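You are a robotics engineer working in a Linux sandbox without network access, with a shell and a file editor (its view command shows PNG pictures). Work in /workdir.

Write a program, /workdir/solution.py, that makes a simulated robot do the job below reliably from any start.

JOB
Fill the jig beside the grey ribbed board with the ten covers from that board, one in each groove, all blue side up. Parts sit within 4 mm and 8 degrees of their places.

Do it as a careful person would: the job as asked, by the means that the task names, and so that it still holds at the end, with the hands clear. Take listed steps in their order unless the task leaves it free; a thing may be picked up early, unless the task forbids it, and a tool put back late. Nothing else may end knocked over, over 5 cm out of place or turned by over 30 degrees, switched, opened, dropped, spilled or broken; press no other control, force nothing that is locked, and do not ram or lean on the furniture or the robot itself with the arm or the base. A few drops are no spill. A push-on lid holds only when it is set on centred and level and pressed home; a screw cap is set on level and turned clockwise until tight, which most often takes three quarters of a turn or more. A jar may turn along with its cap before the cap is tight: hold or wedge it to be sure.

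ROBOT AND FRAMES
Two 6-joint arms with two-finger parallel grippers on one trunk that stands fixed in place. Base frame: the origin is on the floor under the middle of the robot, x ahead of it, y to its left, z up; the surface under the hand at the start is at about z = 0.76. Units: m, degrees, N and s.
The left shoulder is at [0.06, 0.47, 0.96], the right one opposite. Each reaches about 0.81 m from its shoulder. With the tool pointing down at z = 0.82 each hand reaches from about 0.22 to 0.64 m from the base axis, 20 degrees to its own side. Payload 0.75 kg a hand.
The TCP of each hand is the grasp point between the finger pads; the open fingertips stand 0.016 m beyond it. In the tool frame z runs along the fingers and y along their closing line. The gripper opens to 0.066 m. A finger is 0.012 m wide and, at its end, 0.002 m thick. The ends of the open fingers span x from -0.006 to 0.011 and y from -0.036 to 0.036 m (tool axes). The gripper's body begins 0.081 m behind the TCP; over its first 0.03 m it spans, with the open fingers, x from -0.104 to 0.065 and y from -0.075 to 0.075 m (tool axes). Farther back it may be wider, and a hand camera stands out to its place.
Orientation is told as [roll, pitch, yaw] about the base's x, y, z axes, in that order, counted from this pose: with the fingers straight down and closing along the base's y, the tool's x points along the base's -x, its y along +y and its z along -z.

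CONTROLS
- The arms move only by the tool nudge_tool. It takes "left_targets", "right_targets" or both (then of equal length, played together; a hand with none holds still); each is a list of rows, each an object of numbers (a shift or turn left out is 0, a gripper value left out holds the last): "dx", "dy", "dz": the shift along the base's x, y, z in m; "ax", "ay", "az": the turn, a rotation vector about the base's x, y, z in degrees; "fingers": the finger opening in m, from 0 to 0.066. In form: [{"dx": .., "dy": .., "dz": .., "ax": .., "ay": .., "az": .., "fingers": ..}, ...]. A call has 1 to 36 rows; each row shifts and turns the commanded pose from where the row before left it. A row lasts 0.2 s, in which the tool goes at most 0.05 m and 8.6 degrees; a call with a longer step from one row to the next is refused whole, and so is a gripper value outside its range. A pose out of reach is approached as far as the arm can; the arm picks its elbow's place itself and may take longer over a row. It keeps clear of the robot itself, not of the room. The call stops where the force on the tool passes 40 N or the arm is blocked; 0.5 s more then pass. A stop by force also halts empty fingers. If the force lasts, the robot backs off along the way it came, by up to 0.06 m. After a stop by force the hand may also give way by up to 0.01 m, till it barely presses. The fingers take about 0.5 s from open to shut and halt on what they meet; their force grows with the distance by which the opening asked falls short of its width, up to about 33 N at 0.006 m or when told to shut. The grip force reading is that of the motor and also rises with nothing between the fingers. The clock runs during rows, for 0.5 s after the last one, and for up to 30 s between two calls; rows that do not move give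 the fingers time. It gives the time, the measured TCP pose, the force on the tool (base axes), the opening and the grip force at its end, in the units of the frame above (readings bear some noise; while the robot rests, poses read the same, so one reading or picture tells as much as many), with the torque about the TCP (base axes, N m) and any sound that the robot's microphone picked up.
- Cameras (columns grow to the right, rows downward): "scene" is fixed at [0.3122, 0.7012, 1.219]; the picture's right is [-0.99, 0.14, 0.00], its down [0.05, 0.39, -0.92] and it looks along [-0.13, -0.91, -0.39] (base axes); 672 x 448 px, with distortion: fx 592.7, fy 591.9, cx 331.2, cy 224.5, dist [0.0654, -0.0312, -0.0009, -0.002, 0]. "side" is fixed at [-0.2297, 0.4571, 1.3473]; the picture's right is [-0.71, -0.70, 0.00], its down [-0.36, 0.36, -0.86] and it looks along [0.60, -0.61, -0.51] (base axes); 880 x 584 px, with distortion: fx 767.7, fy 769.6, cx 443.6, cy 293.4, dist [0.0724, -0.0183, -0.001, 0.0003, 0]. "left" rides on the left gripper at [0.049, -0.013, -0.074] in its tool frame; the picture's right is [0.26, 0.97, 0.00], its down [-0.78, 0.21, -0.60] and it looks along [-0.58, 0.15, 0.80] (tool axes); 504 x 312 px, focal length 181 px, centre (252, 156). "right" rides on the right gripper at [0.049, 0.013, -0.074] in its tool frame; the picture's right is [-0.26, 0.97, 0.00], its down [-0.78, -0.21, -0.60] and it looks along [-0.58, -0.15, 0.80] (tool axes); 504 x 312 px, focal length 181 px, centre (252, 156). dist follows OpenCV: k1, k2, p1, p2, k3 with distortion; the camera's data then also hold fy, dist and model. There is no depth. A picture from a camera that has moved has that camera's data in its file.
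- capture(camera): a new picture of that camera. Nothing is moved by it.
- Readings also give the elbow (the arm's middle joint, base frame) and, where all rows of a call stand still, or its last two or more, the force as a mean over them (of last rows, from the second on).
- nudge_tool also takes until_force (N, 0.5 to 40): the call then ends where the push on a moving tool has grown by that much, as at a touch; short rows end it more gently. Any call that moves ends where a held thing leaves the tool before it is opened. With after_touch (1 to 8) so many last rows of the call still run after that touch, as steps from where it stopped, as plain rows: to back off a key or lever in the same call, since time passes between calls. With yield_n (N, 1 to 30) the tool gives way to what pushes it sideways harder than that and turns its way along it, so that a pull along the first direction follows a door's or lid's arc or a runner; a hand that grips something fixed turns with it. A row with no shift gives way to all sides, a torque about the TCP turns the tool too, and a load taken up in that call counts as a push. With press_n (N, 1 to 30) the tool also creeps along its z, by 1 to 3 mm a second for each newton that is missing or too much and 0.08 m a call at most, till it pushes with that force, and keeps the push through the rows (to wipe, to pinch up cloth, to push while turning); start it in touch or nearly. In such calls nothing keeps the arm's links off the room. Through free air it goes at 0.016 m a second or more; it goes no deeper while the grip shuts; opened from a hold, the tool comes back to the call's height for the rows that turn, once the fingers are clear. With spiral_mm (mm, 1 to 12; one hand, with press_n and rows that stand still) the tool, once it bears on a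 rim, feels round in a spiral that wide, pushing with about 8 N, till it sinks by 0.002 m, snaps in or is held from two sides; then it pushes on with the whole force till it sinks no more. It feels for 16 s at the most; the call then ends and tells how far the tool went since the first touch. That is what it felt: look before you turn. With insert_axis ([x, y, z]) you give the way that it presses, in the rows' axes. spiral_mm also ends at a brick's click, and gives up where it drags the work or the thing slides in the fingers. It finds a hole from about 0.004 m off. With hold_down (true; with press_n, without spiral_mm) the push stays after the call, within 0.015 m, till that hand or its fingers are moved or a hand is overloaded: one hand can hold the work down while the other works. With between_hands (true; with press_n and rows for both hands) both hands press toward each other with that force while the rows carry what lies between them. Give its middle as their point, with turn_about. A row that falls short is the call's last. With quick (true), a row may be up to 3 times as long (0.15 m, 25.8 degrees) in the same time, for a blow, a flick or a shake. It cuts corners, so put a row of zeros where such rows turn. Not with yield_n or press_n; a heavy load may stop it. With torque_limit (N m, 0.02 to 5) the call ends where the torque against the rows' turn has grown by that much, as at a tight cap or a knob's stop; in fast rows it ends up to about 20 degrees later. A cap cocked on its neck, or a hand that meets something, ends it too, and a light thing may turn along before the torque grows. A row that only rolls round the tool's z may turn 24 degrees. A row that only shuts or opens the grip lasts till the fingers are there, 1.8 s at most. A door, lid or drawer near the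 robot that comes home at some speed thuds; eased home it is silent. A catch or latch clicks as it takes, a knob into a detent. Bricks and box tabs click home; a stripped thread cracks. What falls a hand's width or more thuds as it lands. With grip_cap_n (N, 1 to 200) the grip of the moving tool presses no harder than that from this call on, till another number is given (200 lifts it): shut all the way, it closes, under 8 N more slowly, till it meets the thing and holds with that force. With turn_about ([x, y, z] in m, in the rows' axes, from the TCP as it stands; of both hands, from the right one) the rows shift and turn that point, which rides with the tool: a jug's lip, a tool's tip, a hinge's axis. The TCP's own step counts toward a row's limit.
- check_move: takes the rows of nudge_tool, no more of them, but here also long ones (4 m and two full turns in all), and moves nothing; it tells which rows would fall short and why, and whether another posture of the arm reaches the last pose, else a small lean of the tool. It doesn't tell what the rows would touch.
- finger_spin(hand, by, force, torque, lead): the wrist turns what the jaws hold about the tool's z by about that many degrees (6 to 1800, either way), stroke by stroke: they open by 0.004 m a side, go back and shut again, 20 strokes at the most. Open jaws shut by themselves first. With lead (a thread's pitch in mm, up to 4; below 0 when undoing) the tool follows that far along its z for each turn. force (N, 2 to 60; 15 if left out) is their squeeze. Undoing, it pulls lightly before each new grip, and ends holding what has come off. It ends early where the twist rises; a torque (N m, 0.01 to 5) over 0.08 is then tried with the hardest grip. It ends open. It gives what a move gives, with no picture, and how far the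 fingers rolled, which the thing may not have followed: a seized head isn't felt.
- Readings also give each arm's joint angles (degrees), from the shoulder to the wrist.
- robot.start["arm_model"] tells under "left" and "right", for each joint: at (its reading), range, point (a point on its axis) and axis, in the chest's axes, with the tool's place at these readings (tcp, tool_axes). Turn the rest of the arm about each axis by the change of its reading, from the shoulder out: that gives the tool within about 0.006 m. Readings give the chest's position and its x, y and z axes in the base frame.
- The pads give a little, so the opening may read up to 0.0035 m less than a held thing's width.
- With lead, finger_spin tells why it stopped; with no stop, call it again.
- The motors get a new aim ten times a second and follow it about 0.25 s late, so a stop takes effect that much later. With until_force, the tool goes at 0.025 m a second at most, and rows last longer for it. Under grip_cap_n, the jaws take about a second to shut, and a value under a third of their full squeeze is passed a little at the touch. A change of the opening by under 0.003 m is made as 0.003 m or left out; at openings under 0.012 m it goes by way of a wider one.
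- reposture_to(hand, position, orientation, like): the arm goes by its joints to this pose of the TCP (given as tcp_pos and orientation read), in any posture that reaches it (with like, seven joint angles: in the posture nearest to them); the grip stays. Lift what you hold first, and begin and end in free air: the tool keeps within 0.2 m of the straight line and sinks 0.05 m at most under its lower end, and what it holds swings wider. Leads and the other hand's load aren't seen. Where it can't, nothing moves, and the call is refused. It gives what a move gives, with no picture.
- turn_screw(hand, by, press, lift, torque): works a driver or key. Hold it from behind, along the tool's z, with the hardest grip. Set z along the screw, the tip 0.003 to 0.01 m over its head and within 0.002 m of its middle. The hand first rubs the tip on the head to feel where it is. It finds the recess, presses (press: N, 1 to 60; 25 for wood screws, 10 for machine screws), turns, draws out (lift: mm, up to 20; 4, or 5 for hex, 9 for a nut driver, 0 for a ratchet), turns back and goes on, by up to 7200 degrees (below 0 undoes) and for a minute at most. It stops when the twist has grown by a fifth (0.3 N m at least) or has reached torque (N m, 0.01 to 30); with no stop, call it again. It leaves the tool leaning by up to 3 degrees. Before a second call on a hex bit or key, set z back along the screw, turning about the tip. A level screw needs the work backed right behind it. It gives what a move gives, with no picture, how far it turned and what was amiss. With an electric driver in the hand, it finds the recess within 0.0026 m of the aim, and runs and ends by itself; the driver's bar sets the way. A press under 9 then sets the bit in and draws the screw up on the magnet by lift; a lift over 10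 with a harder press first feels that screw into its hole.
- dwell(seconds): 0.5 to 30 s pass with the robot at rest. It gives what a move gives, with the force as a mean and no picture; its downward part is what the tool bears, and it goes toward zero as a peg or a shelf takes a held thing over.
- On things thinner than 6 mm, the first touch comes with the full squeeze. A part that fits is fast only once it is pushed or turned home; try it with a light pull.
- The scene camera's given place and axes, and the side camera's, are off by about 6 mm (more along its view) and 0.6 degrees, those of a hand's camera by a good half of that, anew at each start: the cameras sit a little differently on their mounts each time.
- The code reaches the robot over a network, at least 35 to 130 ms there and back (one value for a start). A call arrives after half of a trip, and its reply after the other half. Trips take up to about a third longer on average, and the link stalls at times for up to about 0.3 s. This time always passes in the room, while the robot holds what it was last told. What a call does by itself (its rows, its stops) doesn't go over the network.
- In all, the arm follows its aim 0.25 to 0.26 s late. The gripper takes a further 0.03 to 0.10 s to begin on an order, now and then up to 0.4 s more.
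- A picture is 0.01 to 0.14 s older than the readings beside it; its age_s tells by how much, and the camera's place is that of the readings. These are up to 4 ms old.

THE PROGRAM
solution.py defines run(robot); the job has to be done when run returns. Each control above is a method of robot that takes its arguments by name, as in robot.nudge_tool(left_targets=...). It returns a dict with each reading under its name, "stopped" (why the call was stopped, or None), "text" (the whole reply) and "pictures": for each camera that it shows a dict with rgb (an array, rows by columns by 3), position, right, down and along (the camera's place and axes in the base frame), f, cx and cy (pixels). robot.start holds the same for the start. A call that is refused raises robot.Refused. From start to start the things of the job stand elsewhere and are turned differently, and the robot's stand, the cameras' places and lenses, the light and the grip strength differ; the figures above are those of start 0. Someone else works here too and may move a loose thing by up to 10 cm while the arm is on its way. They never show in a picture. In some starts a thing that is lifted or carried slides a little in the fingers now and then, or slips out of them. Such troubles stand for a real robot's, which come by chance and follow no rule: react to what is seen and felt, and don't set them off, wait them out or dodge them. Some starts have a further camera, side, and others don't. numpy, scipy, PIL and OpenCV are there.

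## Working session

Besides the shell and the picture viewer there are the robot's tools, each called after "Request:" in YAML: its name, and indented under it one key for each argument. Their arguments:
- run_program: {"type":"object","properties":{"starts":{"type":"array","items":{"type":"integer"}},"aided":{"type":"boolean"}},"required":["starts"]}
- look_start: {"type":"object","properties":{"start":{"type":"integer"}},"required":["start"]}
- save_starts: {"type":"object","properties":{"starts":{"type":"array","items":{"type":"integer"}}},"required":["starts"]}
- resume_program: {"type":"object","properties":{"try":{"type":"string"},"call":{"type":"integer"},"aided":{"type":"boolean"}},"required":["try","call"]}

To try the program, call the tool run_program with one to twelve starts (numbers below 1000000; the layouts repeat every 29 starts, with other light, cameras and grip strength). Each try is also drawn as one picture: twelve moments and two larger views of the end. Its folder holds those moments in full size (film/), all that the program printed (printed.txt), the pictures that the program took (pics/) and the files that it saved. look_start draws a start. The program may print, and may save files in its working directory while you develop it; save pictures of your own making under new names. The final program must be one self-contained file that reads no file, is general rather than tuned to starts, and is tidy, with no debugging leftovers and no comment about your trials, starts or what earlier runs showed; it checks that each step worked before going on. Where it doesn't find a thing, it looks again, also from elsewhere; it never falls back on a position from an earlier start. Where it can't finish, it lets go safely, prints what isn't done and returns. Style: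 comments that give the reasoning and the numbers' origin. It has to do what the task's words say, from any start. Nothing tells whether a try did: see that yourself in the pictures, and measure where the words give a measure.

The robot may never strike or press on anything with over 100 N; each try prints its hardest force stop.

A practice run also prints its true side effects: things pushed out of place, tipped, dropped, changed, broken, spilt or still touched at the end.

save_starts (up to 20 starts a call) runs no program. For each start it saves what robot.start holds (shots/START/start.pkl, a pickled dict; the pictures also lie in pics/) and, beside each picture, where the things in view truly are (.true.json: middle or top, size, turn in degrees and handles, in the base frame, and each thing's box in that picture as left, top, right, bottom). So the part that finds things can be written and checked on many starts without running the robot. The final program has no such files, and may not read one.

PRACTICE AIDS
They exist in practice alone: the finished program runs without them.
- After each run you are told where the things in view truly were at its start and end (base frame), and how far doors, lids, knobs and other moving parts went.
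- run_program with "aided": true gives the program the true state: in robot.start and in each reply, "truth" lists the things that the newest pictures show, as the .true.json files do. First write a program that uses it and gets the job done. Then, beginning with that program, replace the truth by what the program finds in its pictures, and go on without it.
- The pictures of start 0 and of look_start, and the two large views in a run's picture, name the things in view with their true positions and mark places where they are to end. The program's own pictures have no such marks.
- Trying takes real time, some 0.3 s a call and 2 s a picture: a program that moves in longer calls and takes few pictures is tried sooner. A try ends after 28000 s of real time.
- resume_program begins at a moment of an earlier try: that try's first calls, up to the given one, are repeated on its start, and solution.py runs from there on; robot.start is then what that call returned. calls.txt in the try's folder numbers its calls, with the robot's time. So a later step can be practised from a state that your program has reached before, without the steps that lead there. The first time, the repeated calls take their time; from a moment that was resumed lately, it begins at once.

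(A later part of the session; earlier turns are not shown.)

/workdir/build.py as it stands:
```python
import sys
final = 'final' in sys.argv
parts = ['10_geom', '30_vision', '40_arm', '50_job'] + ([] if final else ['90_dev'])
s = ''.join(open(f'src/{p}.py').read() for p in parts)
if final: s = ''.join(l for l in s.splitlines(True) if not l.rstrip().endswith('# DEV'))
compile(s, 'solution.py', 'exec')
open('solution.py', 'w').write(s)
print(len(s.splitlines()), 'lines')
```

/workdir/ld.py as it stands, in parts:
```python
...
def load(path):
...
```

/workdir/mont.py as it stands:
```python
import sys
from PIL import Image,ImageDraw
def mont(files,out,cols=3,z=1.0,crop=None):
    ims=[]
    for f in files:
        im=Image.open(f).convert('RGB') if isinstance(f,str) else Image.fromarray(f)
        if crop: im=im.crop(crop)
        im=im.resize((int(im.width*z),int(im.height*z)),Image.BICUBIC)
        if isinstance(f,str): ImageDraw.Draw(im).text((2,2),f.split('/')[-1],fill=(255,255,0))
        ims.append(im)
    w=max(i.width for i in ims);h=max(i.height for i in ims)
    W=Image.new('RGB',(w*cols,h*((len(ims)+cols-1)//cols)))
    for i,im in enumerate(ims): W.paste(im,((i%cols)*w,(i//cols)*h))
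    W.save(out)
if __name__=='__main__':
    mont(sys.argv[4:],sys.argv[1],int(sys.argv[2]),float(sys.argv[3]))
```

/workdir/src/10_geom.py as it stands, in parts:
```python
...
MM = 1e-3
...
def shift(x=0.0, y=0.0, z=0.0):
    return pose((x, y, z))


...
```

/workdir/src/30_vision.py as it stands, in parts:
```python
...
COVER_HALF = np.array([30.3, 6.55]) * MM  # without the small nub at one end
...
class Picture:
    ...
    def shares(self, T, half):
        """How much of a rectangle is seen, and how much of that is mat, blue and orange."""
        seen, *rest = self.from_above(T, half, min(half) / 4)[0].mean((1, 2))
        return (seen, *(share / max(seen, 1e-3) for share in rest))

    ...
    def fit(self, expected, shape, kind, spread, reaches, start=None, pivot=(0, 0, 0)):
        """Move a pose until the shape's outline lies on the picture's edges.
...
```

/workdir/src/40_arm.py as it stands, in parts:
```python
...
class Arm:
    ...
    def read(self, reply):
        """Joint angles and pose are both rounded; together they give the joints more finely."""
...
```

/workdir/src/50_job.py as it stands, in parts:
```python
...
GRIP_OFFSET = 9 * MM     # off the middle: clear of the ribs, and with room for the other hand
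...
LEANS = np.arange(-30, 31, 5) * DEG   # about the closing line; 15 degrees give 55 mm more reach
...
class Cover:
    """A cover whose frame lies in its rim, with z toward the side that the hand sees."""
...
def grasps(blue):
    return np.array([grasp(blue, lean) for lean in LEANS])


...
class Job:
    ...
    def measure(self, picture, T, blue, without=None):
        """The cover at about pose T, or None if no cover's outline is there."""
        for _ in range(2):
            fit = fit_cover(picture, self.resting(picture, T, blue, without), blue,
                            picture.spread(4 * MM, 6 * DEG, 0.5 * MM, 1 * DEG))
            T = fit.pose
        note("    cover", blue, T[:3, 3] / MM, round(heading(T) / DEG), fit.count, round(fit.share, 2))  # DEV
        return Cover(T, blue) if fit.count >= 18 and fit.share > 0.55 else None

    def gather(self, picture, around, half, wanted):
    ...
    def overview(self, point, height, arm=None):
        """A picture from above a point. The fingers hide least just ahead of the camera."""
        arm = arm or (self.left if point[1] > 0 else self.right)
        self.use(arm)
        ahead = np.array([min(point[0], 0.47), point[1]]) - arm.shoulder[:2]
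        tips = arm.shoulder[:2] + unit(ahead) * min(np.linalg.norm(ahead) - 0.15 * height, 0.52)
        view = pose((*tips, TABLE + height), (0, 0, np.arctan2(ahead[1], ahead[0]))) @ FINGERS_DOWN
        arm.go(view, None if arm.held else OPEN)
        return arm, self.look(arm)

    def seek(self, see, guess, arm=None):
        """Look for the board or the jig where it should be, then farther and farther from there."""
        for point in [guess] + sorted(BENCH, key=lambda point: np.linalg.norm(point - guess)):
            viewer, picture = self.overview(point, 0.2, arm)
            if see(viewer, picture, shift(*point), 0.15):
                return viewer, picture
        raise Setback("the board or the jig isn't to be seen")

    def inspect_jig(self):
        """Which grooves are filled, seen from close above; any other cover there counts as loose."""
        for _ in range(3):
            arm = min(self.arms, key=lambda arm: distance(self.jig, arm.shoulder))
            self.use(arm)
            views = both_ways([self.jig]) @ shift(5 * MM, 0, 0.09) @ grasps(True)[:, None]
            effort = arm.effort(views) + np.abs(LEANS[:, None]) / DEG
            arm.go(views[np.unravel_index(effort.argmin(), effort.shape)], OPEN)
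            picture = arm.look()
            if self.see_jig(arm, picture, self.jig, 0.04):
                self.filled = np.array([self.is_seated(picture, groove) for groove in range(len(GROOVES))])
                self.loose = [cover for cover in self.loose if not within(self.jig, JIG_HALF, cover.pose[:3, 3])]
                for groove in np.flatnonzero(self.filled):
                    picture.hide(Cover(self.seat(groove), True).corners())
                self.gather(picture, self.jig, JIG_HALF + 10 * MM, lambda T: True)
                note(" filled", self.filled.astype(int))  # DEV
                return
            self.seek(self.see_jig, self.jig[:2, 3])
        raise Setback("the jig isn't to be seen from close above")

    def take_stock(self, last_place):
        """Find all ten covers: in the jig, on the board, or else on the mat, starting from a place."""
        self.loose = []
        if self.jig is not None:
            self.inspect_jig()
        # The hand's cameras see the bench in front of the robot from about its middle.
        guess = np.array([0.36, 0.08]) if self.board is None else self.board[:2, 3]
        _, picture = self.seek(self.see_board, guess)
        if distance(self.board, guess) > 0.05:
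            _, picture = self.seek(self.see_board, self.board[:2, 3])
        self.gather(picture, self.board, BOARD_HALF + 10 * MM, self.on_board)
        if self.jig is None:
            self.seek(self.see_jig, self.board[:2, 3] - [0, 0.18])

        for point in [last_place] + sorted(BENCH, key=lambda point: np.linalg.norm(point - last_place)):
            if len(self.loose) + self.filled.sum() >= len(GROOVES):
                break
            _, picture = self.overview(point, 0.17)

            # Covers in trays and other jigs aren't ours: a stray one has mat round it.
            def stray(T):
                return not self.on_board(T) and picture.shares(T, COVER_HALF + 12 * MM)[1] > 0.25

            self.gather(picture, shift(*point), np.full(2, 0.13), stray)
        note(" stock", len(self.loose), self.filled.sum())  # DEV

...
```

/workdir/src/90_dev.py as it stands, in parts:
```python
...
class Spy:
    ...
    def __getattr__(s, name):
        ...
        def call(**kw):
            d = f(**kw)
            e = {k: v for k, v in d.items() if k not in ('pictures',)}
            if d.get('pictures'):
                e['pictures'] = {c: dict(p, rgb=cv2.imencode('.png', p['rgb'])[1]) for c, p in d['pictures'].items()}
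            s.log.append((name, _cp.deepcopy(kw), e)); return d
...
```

```bash
cd /workdir && grep . runs/011_start0/printed.txt | head -80
```

```text
[5]   picture 1 left
[5]    level 150 0.87 turn [-1.6 -0.4] rise -0.5 tilt [-1.6 -0.4] lift -0.5 doubt [1.  0.5]
[5]   board [341.   79.4 771. ] 81.8
[5]     cover True [258.4  53.7 776.1] 86 55 0.95
[5]     cover True [308.  122.1 775.9] 80 58 1.0
[5]     cover True [335.2  40.4 776. ] 87 58 1.0
[5]     cover True [346.6 118.6 776.1] 83 57 0.98
[5]     cover True [422.7 105.  775.9] 76 58 1.0
[5]     cover True [373.4  35.2 776. ] 88 58 1.0
[5]     cover True [411.4  28.9 776. ] 77 56 0.97
[5]     cover False [296.8  46.5 771. ] 83 57 0.98
[5]     cover False [385.3 113.  771. ] 80 58 1.0
[8]   picture 2 right
[8]    level 192 1.0 turn [-0.1 -1. ] rise -0.8 tilt [-0.1 -1. ] lift -0.8 doubt [1.4 1.1]
[8]   jig [ 350.6 -113.7  776. ] 85.1
[10]   picture 3 right
[10]     cover True [480.2 -72.6 765. ] -90 0 0.0
[10]     cover True [343.3 -41.5 765. ] -88 4 0.07
[10]     cover True [478.   69.4 764.6] -88 26 0.45
[10]     cover False [306.  -79.1 776.3] -5 25 0.52
[10]     cover False [302.5 -92.6 776. ] -42 9 0.29
[10]     cover False [408.5 -88.  775.9] -6 28 0.48
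[10]     cover False [ 404.3 -147.9  776. ] -5 29 0.5
[10]     cover False [ 424.4 -126.2  775.9] -83 12 0.21
[12]   picture 4 right
[12]     cover True [456.1 -73.5 765. ] -92 9 0.16
[12]     cover True [461.9  51.4 765. ] -90 0 0.0
[12]     cover True [321.6 -36.9 765. ] -90 4 0.07
[12]     cover False [300.5 -77.8 776.2] -5 28 0.48
[12]     cover False [409.1 -87.2 775.9] -6 28 0.48
[12]     cover False [ 405.3 -147.3  775.9] -5 29 0.5
[12]     cover False [ 361.5 -143.3  776.3] -5 25 0.44
[12]     cover False [366.  -83.5 775.7] -5 25 0.43
[12]     cover False [ 424.7 -126.3  775.9] -82 15 0.26
[14]   picture 5 right
[14]     cover True [519.2 -55.5 765.3] -88 26 0.45
[14]     cover True [406.9 -52.9 765. ] -78 7 0.12
[14]     cover False [351.6 -84.  776.3] -5 25 0.47
[14]     cover False [ 403.  -147.5  776.3] -5 27 0.47
[14]     cover False [407.9 -89.3 776.2] -5 24 0.41
[14]     cover False [ 423.6 -127.   776. ] -83 23 0.4
[17]   picture 6 left
[17]     cover True [455. 243. 765.] -84 0 0.0
[17]     cover True [456.4  91.4 764.9] -92 2 0.03
[17]     cover True [314.  239.9 765. ] -90 0 0.0
[17]     cover True [318.8 191.5 765. ] -88 4 0.07
[17]     cover True [453.4 289.4 765. ] -90 0 0.0
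[20]   picture 7 right
[20]     cover True [453.4 -12.3 765. ] -90 0 0.0
[20]     cover True [ 315.2 -176.   765. ] -89 4 0.07
[20]     cover True [ 445.5 -127.2  764.8] -85 20 0.36
[20]     cover True [452.  -64.6 764.9] -90 9 0.16
[20]     cover True [ 317.1 -226.   765. ] -90 0 0.0
[20]     cover False [405.3 -88.7 775.9] -7 30 0.52
[20]     cover False [ 292.1 -139.1  776.1] -4 27 0.47
[20]     cover False [ 399.5 -148.6  776.1] -3 32 0.55
[20]     cover False [311.3 -80.8 776.1] -4 28 0.48
[20]     cover False [360.6 -85.1 776.2] -6 25 0.43
[20]     cover False [ 418.1 -127.8  778.9] -88 23 0.4
[20]     cover False [ 279.9 -100.1  775.9] 85 17 0.34
[20]     cover False [297.  -84.1 776.4] 9 14 0.28
[20]  stock 10 0
[20] choose right False [ 399.5 -148.6  776.1] 177 lean 0 effort -421
[23]   picture 8 right
[23]     cover False [ 401.7 -146.9  776.7] 175 25 0.43
Setback: a cover isn't where it was.
[28]   picture 9 right
[28]    level 162 0.98 turn [1.  0.5] rise 0.7 tilt [ 0.9 -0.6] lift -0.1 doubt [0.5 0.5]
[28]   jig [ 349.4 -110.5  776. ] 85.0
[28]     cover False [298.9 -76.2 776.1] -5 27 0.47
[28]     cover False [398.  -91.5 776. ] 158 10 0.18
[28]     cover False [ 400.3 -144.3  776.1] -5 27 0.47
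[28]     cover False [ 293.3 -134.7  776. ] -5 18 0.31
[28]     cover False [355.9 -81.4 776.1] -5 24 0.43
[28]     cover False [ 336.2 -138.7  776. ] -5 25 0.43
[28]     cover False [ 417.7 -124.1  776. ] 86 18 0.31
[28]     cover False [284.1 -97.9 775.9] 85 45 0.78
[28]  filled [0 0 0 0 0 0 0 0 0 0]
[31]   picture 10 left
[31]    level 169 0.89 turn [0.  0.1] rise -0.2 tilt [-1.6 -0.3] lift -0.7 doubt [0.9 0.4]
```

```bash
cd /workdir && grep . runs/011_start0/printed.txt | tail -22; ls runs/011_start0/pics | head -30; cat > pv.py <<'EOF'
"""pv.py RUN n1 n2 ... : montage of the program's pictures (1-based)."""
import sys,pickle,cv2,numpy as np
from mont import mont
run=sys.argv[1]; st,log=pickle.load(open(f'runs/{run}/log.pkl','rb'))
P=[cv2.imdecode(r['pictures'][kw['camera']]['rgb'],1) for n,kw,r in log if n=='capture']
z=float(sys.argv[2]); ims=[]
for a in sys.argv[3:]:
    im=P[int(a)-1].copy(); cv2.putText(im,a,(3,14),0,.5,(255,255,0),1); ims.append(im)
mont(ims,'v/pv.png',cols=min(len(ims),max(1,int(1600/(504*z)))),z=z)
EOF
python3 pv.py 011_start0 1.5 1 2 3 9
```

```text
[31]  stock 11 0
Traceback (most recent call last):
  File "solution.py", line 1219, in run
    try: _run(spy)
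         ~~~~^^^^^
  File "solution.py", line 1193, in run
    Job(robot).work()
    ~~~~~~~~~~~~~~~^^
  File "solution.py", line 1172, in work
    self.pick(*self.choose())
               ~~~~~~~~~~~^^
  File "solution.py", line 962, in choose
    onward = {arm: self.onward(arm) for arm in self.arms}
                   ~~~~~~~~~~~^^^^^
  File "solution.py", line 957, in onward
    ways = np.vstack([self.to_grooves(arm, grips), self.to_spots(arm, grips, self.spots())])
                                                   ~~~~~~~~~~~~~^^^^^^^^^^^^^^^^^^^^^^^^^^
  File "solution.py", line 949, in to_spots
    onward = (helper.effort(places @ grasps(True)) + rest).reshape(len(spots), -1).min(1, initial=2e3)
             ~~~~~~~~~~~~~~~~~~~~~~~~~~~~~~~~~~~~~~~~~~~~~~~~~~~~~^^^^^^^^^^^^^^^^
ValueError: cannot reshape array of size 0 into shape (0,newaxis)
cpu 4.652303878
000_left.json
000_left.png
000_right.json
000_right.png
000_scene.json
000_scene.png
000_side.json
000_side.png
006_left.json
006_left.png
010_right.json
010_right.png
012_right.json
012_right.png
015_right.json
015_right.png
017_right.json
017_right.png
022_left.json
022_left.png
026_right.json
026_right.png
030_right.json
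030_right.png
037_right.json
037_right.png
042_left.json
042_left.png
```

View /workdir/v/pv.png

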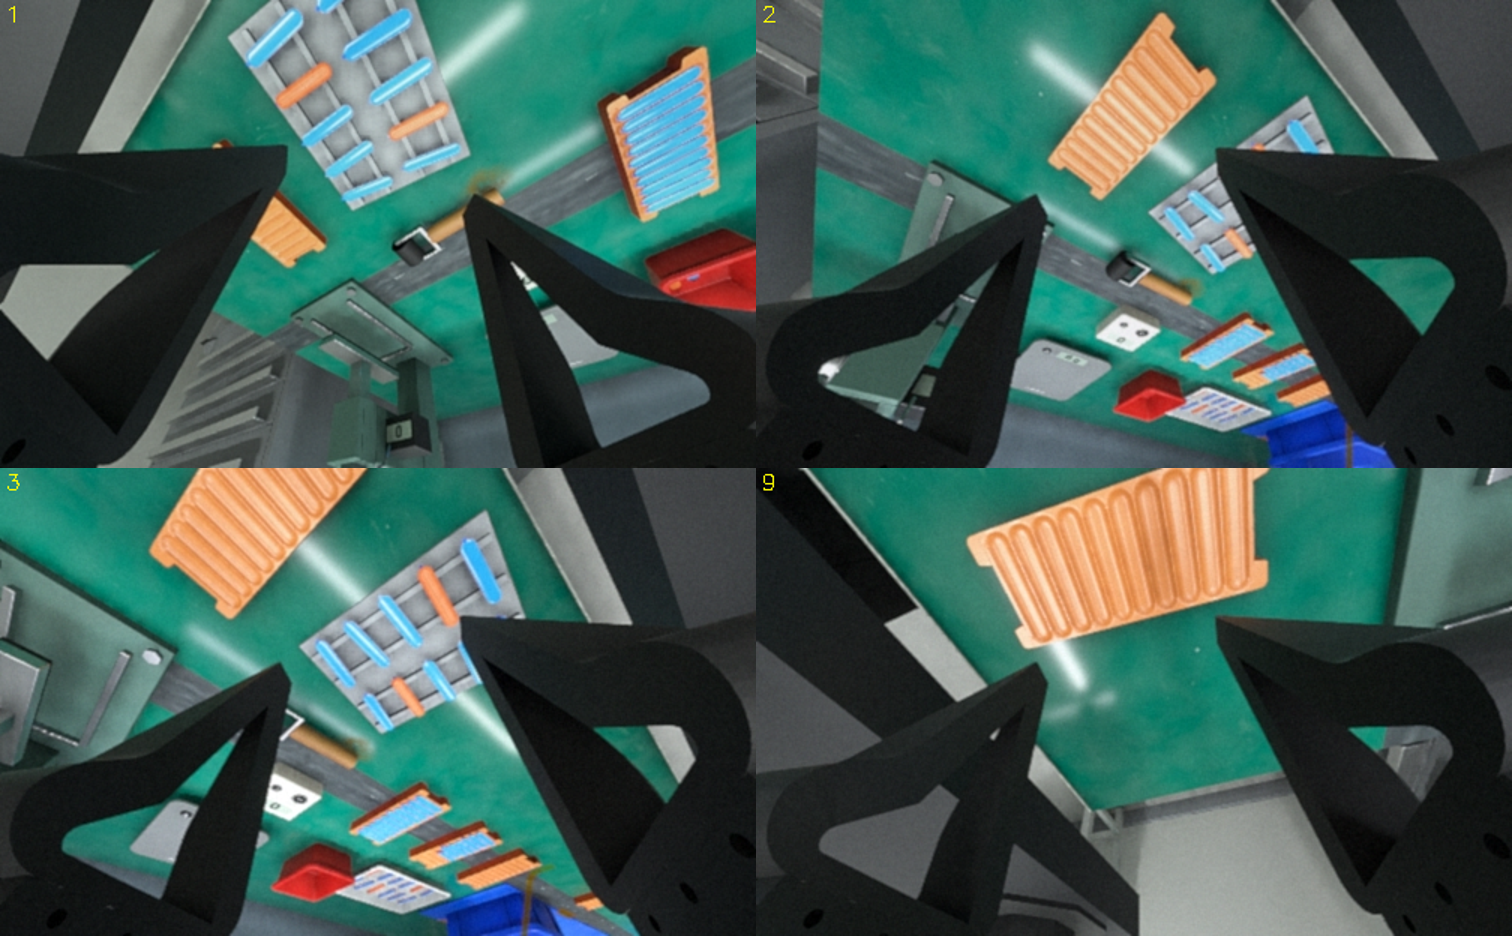

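```bash
cd /workdir && python3 - <<'EOF'
p='src/50_job.py'; s=open(p).read()
s=s.replace('''        return Cover(T, blue) if fit.count >= 18 and fit.share > 0.55 else None
''','''        # A cover fills 40 % of this rectangle; the edge of an orange jig fills far more.
        alone = blue or picture.shares(T, COVER_HALF + 6 * MM)[3] < 0.58
        return Cover(T, blue) if fit.count >= 18 and fit.share > 0.65 and alone else None
''')
s=s.replace("min(np.linalg.norm(ahead) - 0.15 * height, 0.52)","min(np.linalg.norm(ahead) - 0.35 * height, 0.51)")
s=s.replace("self.overview(point, 0.2, arm)","self.overview(point, 0.23, arm)")
s=s.replace("self.overview(point, 0.17)","self.overview(point, 0.2)")
s=s.replace("shift(5 * MM, 0, 0.09) @ grasps(True)","shift(-GRIP_OFFSET, 0, 0.11) @ grasps(True)")
s=s.replace(".reshape(len(spots), -1)",".reshape(-1, 2 * len(LEANS))")
open(p,'w').write(s)
EOF
python3 build.py
```

```text
1227 lines
```

Request:
run_program:
  starts: [0]
  aided: true

```text
start 0: the program ran to its end; ended at 583 s after 266 calls; force stops 0; side effects: cr cover3 is still touched; picture: runs/012_start0/film.png
truly, at the start (base frame, m): grooved jig number eight middle [0.349, -0.108, 0.768], turned 84.0 degrees; moulded cover middle [0.268, 0.124, 0.773], turned -97.0 degrees; moulded cover middle [0.254, 0.051, 0.773], turned -96.0 degrees; moulded cover middle [0.307, 0.117, 0.773], turned -103.0 degrees; moulded cover middle [0.292, 0.042, 0.773], turned -100.0 degrees; moulded cover middle [0.345, 0.112, 0.773], turned -99.0 degrees; moulded cover middle [0.33, 0.034, 0.773], turned -96.0 degrees; moulded cover middle [0.383, 0.104, 0.773], turned -102.0 degrees; moulded cover middle [0.368, 0.027, 0.773], turned -94.0 degrees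; moulded cover middle [0.421, 0.094, 0.773], turned -107.0 degrees; moulded cover middle [0.406, 0.019, 0.773], turned -106.0 degrees; ribbed board middle [0.338, 0.073, 0.765], turned -101.0 degrees; press lever middle [0.609, -0.22, 1.078], turned to -0.0 degrees (shut 0.0, open 80.0); hand roller middle [0.51, 0.063, 0.772], turned -90.0 degrees; roller wheel middle [0.51, 0.0, 0.775], turned to 0.4 degrees (shut 0.0, open 360.0); plastic cover middle [0.498, 0.28, 0.776], turned -90.0 degrees
truly, at the end (base frame, m): grooved jig number eight middle [0.349, -0.108, 0.768], turned 84.0 degrees; moulded cover middle [0.342, -0.107, 0.776], turned -97.0 degrees; moulded cover middle [0.283, -0.101, 0.776], turned -96.0 degrees; moulded cover middle [0.356, -0.11, 0.776], turned -96.0 degrees; moulded cover middle [0.301, 0.378, 1.025], turned 177.0 degrees; moulded cover middle [0.371, -0.109, 0.776], turned -96.0 degrees; moulded cover middle [0.295, -0.103, 0.777], turned -96.0 degrees; moulded cover middle [0.383, 0.104, 0.773], turned -102.0 degrees; moulded cover middle [0.312, -0.104, 0.776], turned -96.0 degrees; moulded cover middle [0.386, -0.109, 0.776], turned -96.0 degrees; moulded cover middle [0.327, -0.106, 0.776], turned -96.0 degrees; plastic cover middle [0.498, 0.28, 0.776], turned -90.0 degrees; press lever middle [0.609, -0.22, 1.078], turned to -0.0 degrees (shut 0.0, open 80.0); plastic cover middle [0.513, 0.281, 0.776], turned -90.0 degrees; plastic cover middle [0.528, 0.281, 0.776], turned -90.0 degrees; plastic cover middle [0.543, 0.281, 0.776], turned -90.0 degrees
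truly, parts that move: press lever turns from 0 (shut) to 80 (open) degrees: -0 at the start, -0 to -0 on the way, -0 at the end; roller wheel turns from 0 (shut) to 360 (open) degrees: 0.4 at the start, 0.4 to 0.4 on the way, 0.4 at the end; press ram slides from 0 (shut) to 28 (open) mm: 0 at the start, 0 to 0 on the way, 0 at the end; clear key slides from 0 (shut) to 2 (open) mm: -0 at the start, -0 to -0 on the way, -0 at the end; plus-one key slides from 0 (shut) to 2 (open) mm: -0 at the start, -0 to -0 on the way, -0 at the end
```

```bash
cd /workdir && grep . runs/012_start0/printed.txt | cut -c1-190 | sed -n '15,110p'; grep -n Setback runs/012_start0/printed.txt
```

```text
[8]    level 192 1.0 turn [-0.6 -0.7] rise -0.6 tilt [-0.6 -0.7] lift -0.6 doubt [2.4 1.1]
[8]   jig [ 348.3 -115.5  776. ] 85.0
[8]  stock 10 0
[8] choose right True [260.9  56.1 776. ] 86 lean -5 effort 14
[10]   picture 3 right
[10]    level 54 0.68 turn [1.3 0.5] rise 2.1 tilt [ 0.7 -0.2] lift 1.5 doubt [1.5 0.8]
[10]   board [340.   69.6 771. ] 79.8
[10]     cover True [256.6  46.  776.3] 84 57 0.98
[10]   away [ 2.8  9.9 -1.5  1.6  0.8  2.2]
[12]   picture 4 right
[12]    level 77 0.68 turn [ 0. -0.] rise -0.1 tilt [ 0.7 -0.2] lift 1.4 doubt [1.4 0.7]
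[12]   board [340.   69.7 771. ] 79.8
[12]     cover True [256.4  46.  776.2] 84 57 0.98
[12]   away [ 0.7 -1.5 -0.2 -0.4 -0.1 -0.3]
[13]    settle 0 [-0.1  1.1  0.3]
[16]   picture 5 right
[16]    held [ 0.4 -0.3 -0.4  0.1 -0.3  0.4] tip in cover [ 8.8  0.2 -2.5] 30 1.0 [0.3 0.2 1.  1.  2.3 0.5]
[16] fill right 9 0
[18]   picture 6 right
[18]    held [-0.3  0.3 -0.7  0.1  1.1  0.1] tip in cover [ 9.1 -0.1 -1.6] 29 0.97 [0.3 0.2 1.  1.  2.4 0.5]
[18]    level 141 0.99 turn [-0.2 -0.2] rise -0.7 tilt [ 0.6 -0.4] lift 0.7 doubt [1.  0.4]
[18]   jig [ 350.7 -111.3  776. ] 84.9
[18]   miss [-3.5  1.3 26.7 -0.3  1.   0.5] fall 3.1
[19]    settle 0 [-1.1 -0.6 -0.2]
[20]   picture 7 right
[20]    held [ 0.1  0.1  0.5 -0.1  1.  -0.1] tip in cover [ 9.1 -0.1 -1.9] 30 0.97 [0.3 0.2 1.  1.  2.3 0.5]
[20]    level 94 0.98 turn [0.4 0.1] rise 0.7 tilt [ 1.  -0.3] lift 1.4 doubt [1.1 0.4]
[20]   jig [ 351.  -111.4  776. ] 84.8
[20]   miss [ 0.9 -0.2  1.   0.   0.6  0.1] fall 3.5
[21]    settle 0 [-0.3  1.  -0.2]
[22]    settle 1 [ 0.6 -0.2 -0.2]
[23]   picture 8 right
[23]    held [-0.   0.   0.4 -0.1 -0.1 -0.2] tip in cover [ 9.1 -0.1 -2.3] 30 0.97 [0.3 0.2 1.  1.  2.3 0.5]
[23]    level 94 0.99 turn [0.2 0.2] rise 0.5 tilt [ 1.2 -0. ] lift 1.9 doubt [1.1 0.4]
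[23]   jig [ 351.  -111.3  776. ] 84.9
[23]   miss [-0.7 -0.2  0.6 -0.  -0.3 -0. ] fall 3.9
[26]   picture 9 right
[26]    level 145 0.98 turn [-0.5 -0.3] rise -0.6 tilt [ 0.6 -0.3] lift 1.3 doubt [0.6 0.3]
[26]   jig [ 350.7 -111.   776. ] 84.9
[26]     seat 9 [-0.7  0.1  0.2 -0.  -0.1 -0.2] 50 1.0
[26] choose right True [332.7  30.9 776. ] -95 lean 5 effort 12
[29]   picture 10 right
[29]    level 56 0.92 turn [ 0.3 -0.3] rise -0.5 tilt [ 0.9 -0.6] lift 0.8 doubt [0.3 0.5]
[29]   board [338.6  69.2 771. ] 79.8
[29]     cover True [331.8  30.  776. ] -96 56 0.97
[29]   away [-0.1 -0.6 -2.4 -0.  -0.1  0.5]
[30]    settle 0 [-0.7 -0.5  0. ]
[33]   picture 11 right
[33]    held [-0.5  0.3 -0.5  0.  -0.2 -0.3] tip in cover [10.2 -0.3 -2.1] 30 0.94 [0.2 0.2 1.  1.  2.5 0.5]
[33] fill right 8 1
[35]   picture 12 right
[35]    held [-0.2  0.2  0.1  0.   1.6 -0. ] tip in cover [10.4 -0.4 -1.9] 19 0.58 [0.2 0.2 1.1 1.  2.7 0.5]
[35]    level 104 1.0 turn [ 0.2 -0.1] rise -0.5 tilt [ 1.1 -0.7] lift 0.3 doubt [0.6 0.4]
[35]   jig [ 350.5 -110.5  776. ] 84.8
[35]   miss [ 1.7 -0.8 27.9 -0.5 -2.2  0.2] fall 3.1
[36]    settle 0 [0.1 0.6 0.4]
[37]   picture 13 right
[37]    held [ 0.2 -0.   0.8 -0.1  0.7 -0.2] tip in cover [10.3 -0.4 -2.6] 32 1.0 [0.2 0.2 1.  1.  2.4 0.4]
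[37]    level 50 0.78 turn [0. 0.] rise -0.1 tilt [ 1.1 -0.7] lift 0.2 doubt [0.8 0.9]
[37]   jig [ 350.8 -111.1  776. ] 84.9
[37]   miss [ 0.7 -0.2 -0.3  0.1 -0.8 -0.5] fall 3.7
[40]   picture 14 right
[40]    level 108 1.0 turn [-0.4 -0.2] rise 0.2 tilt [ 0.8 -0.9] lift 0.4 doubt [0.5 0.3]
[40]   jig [ 350.5 -110.6  776. ] 84.8
[40]     seat 8 [ 0.7 -0.1  0.2  0.   0.  -0. ] 49 1.0
[40] choose right True [369.2  24.3 776. ] -94 lean 10 effort 17
[42]   picture 15 right
[42]    level 70 0.95 turn [0.1 0.4] rise 0.3 tilt [ 0.8 -0.5] lift 0.7 doubt [0.7 0.4]
[42]   board [338.2  68.9 771. ] 79.9
[42]     cover True [370.   23.1 775.8] -94 51 0.93
[42]   away [-1.6 -1.2 -2.6 -0.6  0.6  0.3]
[43]    settle 0 [-1.2  0.1  0.1]
[46]   picture 16 right
[46]    held [-0.1 -0.1 -0.5  0.1  0.2  0.2] tip in cover [10.3  0.1 -2. ] 31 0.97 [0.3 0.2 1.  1.  2.5 0.5]
[46] fill right 7 1
[48]   picture 17 right
[48]    held [-0.2  0.1 -0.3  0.   0.3  0. ] tip in cover [10.6 -0.1 -1.7] 21 0.66 [0.3 0.2 1.1 1.  2.8 0.5]
[48]    level 81 0.81 turn [-0.   0.3] rise 0.2 tilt [ 0.8 -0.2] lift 0.9 doubt [0.4 0.4]
[48]   jig [ 349.5 -110.6  776. ] 84.9
[48]   miss [ 2.7 -2.5 28.5 -0.2 -0.7  0. ] fall 3.4
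[49]    settle 0 [0.1 0.5 0.5]
[50]   picture 18 right
[50]    held [-0.1  0.   0.2 -0.   0.  -0.1] tip in cover [10.7 -0.1 -1.8] 32 1.0 [0.3 0.2 1.  1.  2.6 0.5]
[50]    level 91 0.99 turn [-0.1 -0.2] rise 0.1 tilt [ 0.7 -0.4] lift 1.0 doubt [0.4 0.4]
[50]   jig [ 349.7 -110.9  776. ] 84.8
[50]   miss [ 0.5 -0.3 -0.4 -0.3 -0.2 -0.1] fall 3.5
[53]   picture 19 right
[53]    level 96 0.83 turn [ 0.3 -0.4] rise 0.1 tilt [ 1.  -0.8] lift 1.1 doubt [0.4 0.3]
[53]   jig [ 350.2 -110.4  776. ] 84.8
[53]     seat 7 [ 0.2 -0.1  0.2  0.  -0.  -0.7] 48 1.0
[53] choose right True [406.6  16.3 776.1] -105 lean 10 effort 21
[55]   picture 20 right
[55]    level 47 0.94 turn [-0.1  0. ] rise -0.0 tilt [ 0.8 -0.8] lift 1.1 doubt [1.1 0.4]
[55]   board [337.9  68.5 771. ] 80.1
[55]     cover True [408.   15.5 776.2] -105 51 0.98
[55]   away [-2.3  0.3 -3.6 -0.4  0.2 -0. ]
228:Setback: the fingers didn't close on a cover.
318:Setback: the second hand didn't close on the cover.
331:Setback: the second hand didn't close on the cover.
344:Setback: the second hand didn't close on the cover.
358:Setback: the second hand didn't close on the cover.
372:Setback: the second hand didn't close on the cover.
384:Setback: the second hand didn't close on the cover.
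```

```bash
cd /workdir && sed -n '196,232p;262,345p' runs/012_start0/printed.txt | cut -c1-190
```

```text
[110]    level 104 0.89 turn [0.5 0.2] rise 0.9 tilt [ 0.7 -0.3] lift 1.9 doubt [0.3 0.4]
[110]   board [340.3  69.6 771. ] 79.8
[110]     cover True [347.5 108.5 775.9] -99 49 0.94
[110]   away [-1.2 -1.  -1.7  0.7  0.4  0.3]
[111]    settle 0 [-2.   0.4  2.2]
[112]    settle 1 [-0.9 -0.3  0.1]
[115]   picture 36 right
[115]    held [0.4 0.1 0.  0.  0.3 0.2] tip in cover [ 9.4 -0.1 -1.9] 32 1.0 [0.9 0.2 1.  1.  2.7 0.5]
[115] fill right 3 1
[117]   picture 37 right
[117]    held [ 0.6  0.2  0.2 -0.   1.1  0.1] tip in cover [ 8.8 -0.3 -1.9] 23 0.72 [0.9 0.2 1.1 1.  2.9 0.5]
[117]    level 108 0.99 turn [-0.1 -0.5] rise -1.7 tilt [ 0.6 -0.8] lift 0.3 doubt [0.5 0.4]
[117]   jig [ 349.7 -108.8  776. ] 85.2
[117]   miss [-1.  -1.8 25.4 -0.7 -1.3 -0. ] fall 5.3
[118]    settle 0 [-0.1  0.4 -0.8]
[119]    settle 1 [-0.1 -0.5  0.1]
[120]   picture 38 right
[120]    held [ 0.4  0.1  0.4 -0.1  0.8 -0.1] tip in cover [ 8.4 -0.4 -2.2] 32 1.0 [0.8 0.2 1.  1.  2.7 0.5]
[120]    level 108 1.0 turn [-0.   0.1] rise -0.2 tilt [ 0.6 -0.7] lift 0.0 doubt [0.3 0.3]
[120]   jig [ 349.6 -109.1  776. ] 85.2
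[120]   miss [-0.   0.4 -0.2  0.3 -0.8  0.2] fall 5.5
[123]   picture 39 right
[123]    level 119 0.99 turn [0.  0.3] rise 0.8 tilt [ 0.6 -0.4] lift 0.9 doubt [0.5 0.4]
[123]   jig [ 349.1 -109.5  776. ] 85.0
[123]     seat 3 [ 0.9 -0.6  0.2  0.  -0.1 -0.2] 42 1.0
[123] choose left True [422.6  92.5 776. ] 74 lean 0 effort 46
[126]   picture 40 left
[126]    level 59 0.78 turn [-0.3  0. ] rise -0.0 tilt [-1.8 -0.4] lift -0.7 doubt [1.5 0.5]
[126]   board [339.9  72.4 771. ] 81.5
[126]     cover True [422.8  97.7 775.8] 75 57 0.98
[126]   away [-0.4 -3.1 -1.7  0.2  0.  -1.8]
[127]    settle 0 [ 0.9  0.4 -0.6]
Setback: the fingers didn't close on a cover.
[133]   picture 41 right
[133]    level 170 0.91 turn [ 0.4 -0.4] rise -1.0 tilt [ 1.  -0.8] lift -0.1 doubt [0.6 0.6]
[133]   jig [ 349.7 -110.3  776. ] 85.0
[133]     seat 3 [ 1.4 -0.9  0.   0.   0.  -0.4] 56 0.97
[142]   picture 44 right
[142]    level 103 0.94 turn [ 0.  -0.1] rise 0.2 tilt [ 0.5 -0.2] lift 1.6 doubt [0.5 0.4]
[142]   board [338.9  68.4 771. ] 79.7
[142]     cover True [425.2  90.2 775.8] -104 52 0.96
[142]   away [-1.   0.3 -1.3  0.2 -0.2 -0.2]
[143]    settle 0 [ 0.4 -0.  -0.6]
[144]    settle 1 [-0.5 -1.6  0.8]
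[145]    settle 2 [-0.6  0.6 -0.4]
[148]   picture 45 right
[148]    held [ 0.7 -0.1  0.4  0.   1.6  0.4] tip in cover [ 9.1 -0.  -1.6] 32 1.0 [0.8 0.2 1.  1.  2.7 0.5]
[148] fill right 2 1
[150]   picture 46 right
[150]    held [ 0.4  0.2  0.1 -0.   1.1  0.1] tip in cover [ 8.7 -0.2 -1.5] 22 0.69 [0.8 0.2 1.1 1.  2.9 0.5]
[150]    level 101 0.95 turn [ 0.4 -1. ] rise -0.8 tilt [ 0.9 -1.2] lift 0.7 doubt [0.6 0.4]
[150]   jig [ 350.3 -108.9  776. ] 85.3
[150]   miss [-0.7 -0.9 26.6 -1.2 -1.8 -0.1] fall 4.9
[151]    settle 0 [ 0.7 -1.4 -1.3]
[152]    settle 1 [-0.9  0.9 -0.8]
[153]    settle 2 [ 1.4  0.5 -0.2]
[154]   picture 47 right
[154]    held [ 0.2  0.1  0.3 -0.1  0.1 -0. ] tip in cover [ 8.5 -0.3 -1.8] 32 1.0 [0.8 0.2 1.  1.  2.7 0.5]
[154]    level 107 1.0 turn [-0.1  0.2] rise -0.2 tilt [ 0.8 -1. ] lift 0.6 doubt [0.4 0.3]
[154]   jig [ 350.1 -109.2  776. ] 85.3
[154]   miss [ 1.4 -0.7  0.6 -0.  -0.2  0. ] fall 5.1
[157]   picture 48 right
[157]    level 115 0.97 turn [-0.1  0.5] rise -0.0 tilt [ 0.8 -0.5] lift 0.6 doubt [0.6 0.4]
[157]   jig [ 349.5 -109.2  776. ] 85.0
[157]     seat 2 [ 2.9 -0.4  0.3  0.  -0.1 -0.5] 44 1.0
[157] choose left False [293.4  36.9 771.2] 81 lean 0 effort 58
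[160]   picture 49 left
[160]    level 90 0.93 turn [0.1 0.3] rise 0.2 tilt [-1.8 -0.1] lift -0.6 doubt [0.5 0.3]
[160]   board [339.2  80.  771. ] 81.5
[160]     cover False [294.7  46.7 770.9] 83 58 1.0
[160]   away [-2.  -9.8  0.8  0.5  0.2 -2.3]
[162]   picture 50 left
[162]    level 77 0.94 turn [-0.  0.] rise 0.1 tilt [-1.8 -0.1] lift -0.5 doubt [0.4 0.3]
[162]   board [339.4  79.5 771. ] 81.4
[162]     cover False [294.9  46.3 771.2] 83 58 1.0
[162]   away [-0.4 -0.3 -0.4 -0.5  0.1 -0.3]
[163]    settle 0 [-0.2 -1.3  0.8]
[164]    settle 1 [-0.  -0.8  0.6]
[167]   picture 51 left
[167]    held [ 0.2  0.1 -0.3 -0.   1.  -0.3] tip in cover [ 8.8 -0.  -1.3] 31 0.91 [0.2 0.2 0.8 1.  1.6 0.4]
[167] turn over left 0
[170]   picture 52 left
[170]    held [ 0.1 -0.3  0.5  0.   1.8 -0. ] tip in cover [ 8.8  0.3 -1.5] 25 0.74 [0.2 0.2 0.8 1.  1.5 0.4]
[174]   picture 53 right
[174]   face [-7.3 -1.2  1.7  0.1  1.2  2.7] 49 0.84 [0.2 0.3 1.9 2.9 3.3 0.5]
[176]   picture 54 right
[176]   face [-0.3  1.6  2.7  1.5 -0.5  0.3] 45 0.78 [0.2 0.2 1.4 2.7 2.  0.4]
[178]   picture 55 right
[178]   face [0.1 0.2 0.3 0.6 0.5 0.3] 40 0.69 [0.2 0.2 1.1 2.5 1.5 0.3]
[179]    settle 0 [-1.   0.2 -1.7]
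[180]    settle 1 [-1.1  2.6 -1.7]
[181]    settle 2 [-1.5  1.   0.9]
[182]    settle 3 [-0.4 -0.4 -0.7]
Setback: the second hand didn't close on the cover.
[186] turn over left 0
[188]   picture 56 left
[188]    held [-0.6 -0.1  0.5  0.  -0.   0.3] tip in cover [ 9.4  0.3 -2. ] 28 0.82 [0.2 0.2 0.8 1.  1.5 0.4]
[191]   picture 57 right
[191]   face [-7.5 -0.2  2.   0.3  1.9  3. ] 48 0.83 [0.3 0.3 2.  2.9 3.2 0.5]
[193]   picture 58 right
[193]   face [-0.4  1.1  2.3  1.2 -0.3  0.5] 46 0.79 [0.2 0.2 1.4 2.7 2.  0.4]
[195]   picture 59 right
[195]   face [-0.2  0.6 -0.1  0.1  0.1  0. ] 41 0.71 [0.2 0.2 1.1 2.5 1.4 0.3]
[196]    settle 0 [-1.3  1.3 -1.7]
[197]    settle 1 [-0.8  0.4 -0.9]
[198]    settle 2 [-1.6  0.7 -0.2]
Setback: the second hand didn't close on the cover.
[202] turn over left 0
[204]   picture 60 left
[204]    held [-0.1 -0.1  0.6  0.   0.5 -0.3] tip in cover [ 9.5  0.5 -2.5] 30 0.88 [0.2 0.2 0.8 1.  1.6 0.4]
[207]   picture 61 right
[207]   face [-7.3 -0.   2.6  0.1  1.7  2.8] 49 0.84 [0.2 0.2 2.  2.9 3.2 0.5]
[209]   picture 62 right
[209]   face [ 0.3  1.4  1.8  1.1 -0.8  0.2] 45 0.78 [0.2 0.2 1.4 2.8 2.  0.4]
[211]   picture 63 right
[211]   face [-0.2  0.5  0.8  0.3  0.3  0.3] 41 0.71 [0.2 0.2 1.1 2.6 1.4 0.3]
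[212]    settle 0 [-1.4  0.6 -0.9]
[213]    settle 1 [ 0.  1. -1.]
[214]    settle 2 [-0.9  1.1 -0.5]
Setback: the second hand didn't close on the cover.
[218] turn over left 0
```

```bash
cd /workdir && cat > lg.py <<'EOF'
"""lg.py RUN a b : the calls a..b (1-based count as in notes)"""
import sys,pickle,numpy as np
st,log=pickle.load(open(f'runs/{sys.argv[1]}/log.pkl','rb'))
for i in range(int(sys.argv[2]),int(sys.argv[3])+1):
    n,kw,r=log[i-1]
    if n=='capture': print(i,'capture',kw['camera']); continue
    side='left' if 'left_targets' in kw or kw.get('hand')=='left' else 'right'
    rows=kw.get(side+'_targets',[])
    print(i,n,side,len(rows),'f',rows[0].get('fingers') if rows else None,'t',r.get('t'),r.get(side+'_tcp_pos'),r.get(side+'_orientation'),'w',r.get(side+'_width'),r.get(side+'_gripper_force'),'F',r.get(side+'_wrist_force'),r.get('stopped'), r['text'][-150:] if len(sys.argv)>4 else '')
EOF
python3 lg.py 012_start0 125 130;  python3 lg.py 012_start0 162 186; python3 pv.py 012_start0 1.5 40 44 52 53 54 55
```

```text
125 nudge_tool left 31 f 0.024 t 260.7 [0.4257, 0.1057, 0.8131] [1.1, -1.4, 73.6] w 0.0242 0.0 F [-5.0, 5.0, -1.4] None 
126 capture left
127 nudge_tool left 11 f 0.024 t 263.8 [0.4254, 0.1081, 0.7903] [1.0, -1.1, 75.6] w 0.0242 0.0 F [-2.0, 3.2, -1.3] None 
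128 nudge_tool left 3 f 0.0 t 265.2 [0.4264, 0.1072, 0.7928] [0.7, -0.9, 75.6] w 0.0 24.1 F [2.7, -2.7, 0.3] None 
129 nudge_tool left 3 f 0.018000000000000002 t 266.6 [0.4267, 0.1074, 0.7927] [0.6, -1.0, 75.5] w 0.018 0.1 F [-1.9, 1.8, 0.1] None 
130 nudge_tool left 2 f None t 267.7 [0.4262, 0.108, 0.8162] [0.5, -0.9, 75.6] w 0.018 0.1 F [0.5, -0.9, -3.7] None 
162 capture left
163 nudge_tool left 11 f 0.024 t 356.0 [0.2978, 0.0577, 0.7857] [0.3, -1.8, 83.0] w 0.024 0.0 F [1.1, -3.6, -0.7] None 
164 nudge_tool left 12 f 0.024 t 359.2 [0.2973, 0.0577, 0.786] [0.4, -1.8, 82.9] w 0.024 0.0 F [1.2, -2.5, 0.0] None 
165 nudge_tool left 3 f 0.0 t 360.6 [0.2978, 0.0575, 0.786] [0.3, -1.7, 82.9] w 0.0119 32.8 F [0.1, 0.9, 1.0] None 
166 nudge_tool left 2 f None t 361.8 [0.2982, 0.0568, 0.8102] [0.0, -1.5, 82.9] w 0.0119 32.8 F [0.4, -0.7, -3.2] None 
167 capture left
168 nudge_tool left 36 f None t 369.9 [0.3439, 0.0924, 0.914] [-86.0, 8.4, -5.9] w 0.0119 33.2 F [5.5, -1.4, -3.9] None 
169 nudge_tool left 13 f None t 373.1 [0.3416, 0.094, 0.9023] [-88.0, 0.6, 0.8] w 0.0119 32.9 F [-0.9, -0.1, -3.0] None 
170 capture left
171 nudge_tool right 36 f 0.024 t 381.1 [0.3153, -0.0327, 0.9365] [-91.3, 1.4, 178.4] w 0.0238 0.0 F [0.8, -0.4, 2.6] None 
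172 nudge_tool right 11 f None t 383.9 [0.3124, -0.0335, 0.9012] [-89.3, -0.6, 178.1] w 0.0238 0.0 F [1.2, 0.9, -1.0] None 
173 nudge_tool right 13 f None t 387.1 [0.3142, 0.0114, 0.9007] [-89.3, -0.8, 178.0] w 0.0238 0.0 F [0.0, 0.3, -1.2] None 
174 capture right
175 nudge_tool right 13 f None t 390.5 [0.3229, 0.0409, 0.9004] [-89.4, 1.8, 177.0] w 0.0238 0.1 F [1.4, 2.1, -0.1] None 
176 capture right
177 nudge_tool right 12 f None t 393.7 [0.3227, 0.0477, 0.8995] [-87.5, 2.2, 177.4] w 0.0238 0.1 F [-0.6, -0.3, -0.9] None 
178 capture right
179 nudge_tool right 12 f None t 396.9 [0.3224, 0.0607, 0.9003] [-87.1, 2.2, 176.8] w 0.0238 0.0 F [-0.3, -1.4, -0.6] None 
180 nudge_tool right 12 f None t 399.9 [0.3223, 0.0608, 0.898] [-87.0, 2.3, 176.7] w 0.0238 0.1 F [-4.1, -3.6, 0.9] None 
181 nudge_tool right 12 f None t 403.0 [0.3221, 0.0634, 0.8994] [-87.1, 2.3, 177.1] w 0.0238 0.1 F [-0.7, -0.7, -0.9] None 
182 nudge_tool right 12 f None t 406.0 [0.323, 0.0617, 0.9009] [-87.1, 2.2, 176.8] w 0.0238 0.0 F [-2.3, -1.3, -0.1] None 
183 nudge_tool right 3 f 0.0 t 407.2 [0.3231, 0.0618, 0.9014] [-87.2, 2.4, 176.8] w 0.0 26.1 F [-0.7, -2.0, 0.7] None 
184 nudge_tool left 3 f None t 408.4 [0.3451, 0.1416, 0.9051] [-88.2, 0.0, 0.8] w 0.0119 32.7 F [4.6, -2.6, -4.2] None 
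185 nudge_tool right 3 f 0.018000000000000002 t 409.9 [0.3234, 0.0623, 0.9025] [-87.4, 2.4, 176.8] w 0.018 0.0 F [-1.5, -0.8, 1.0] None 
186 nudge_tool right 3 f None t 411.1 [0.3242, 0.0173, 0.9079] [-88.1, 2.7, 176.7] w 0.018 0.1 F [3.2, 4.0, -5.1] None 
```

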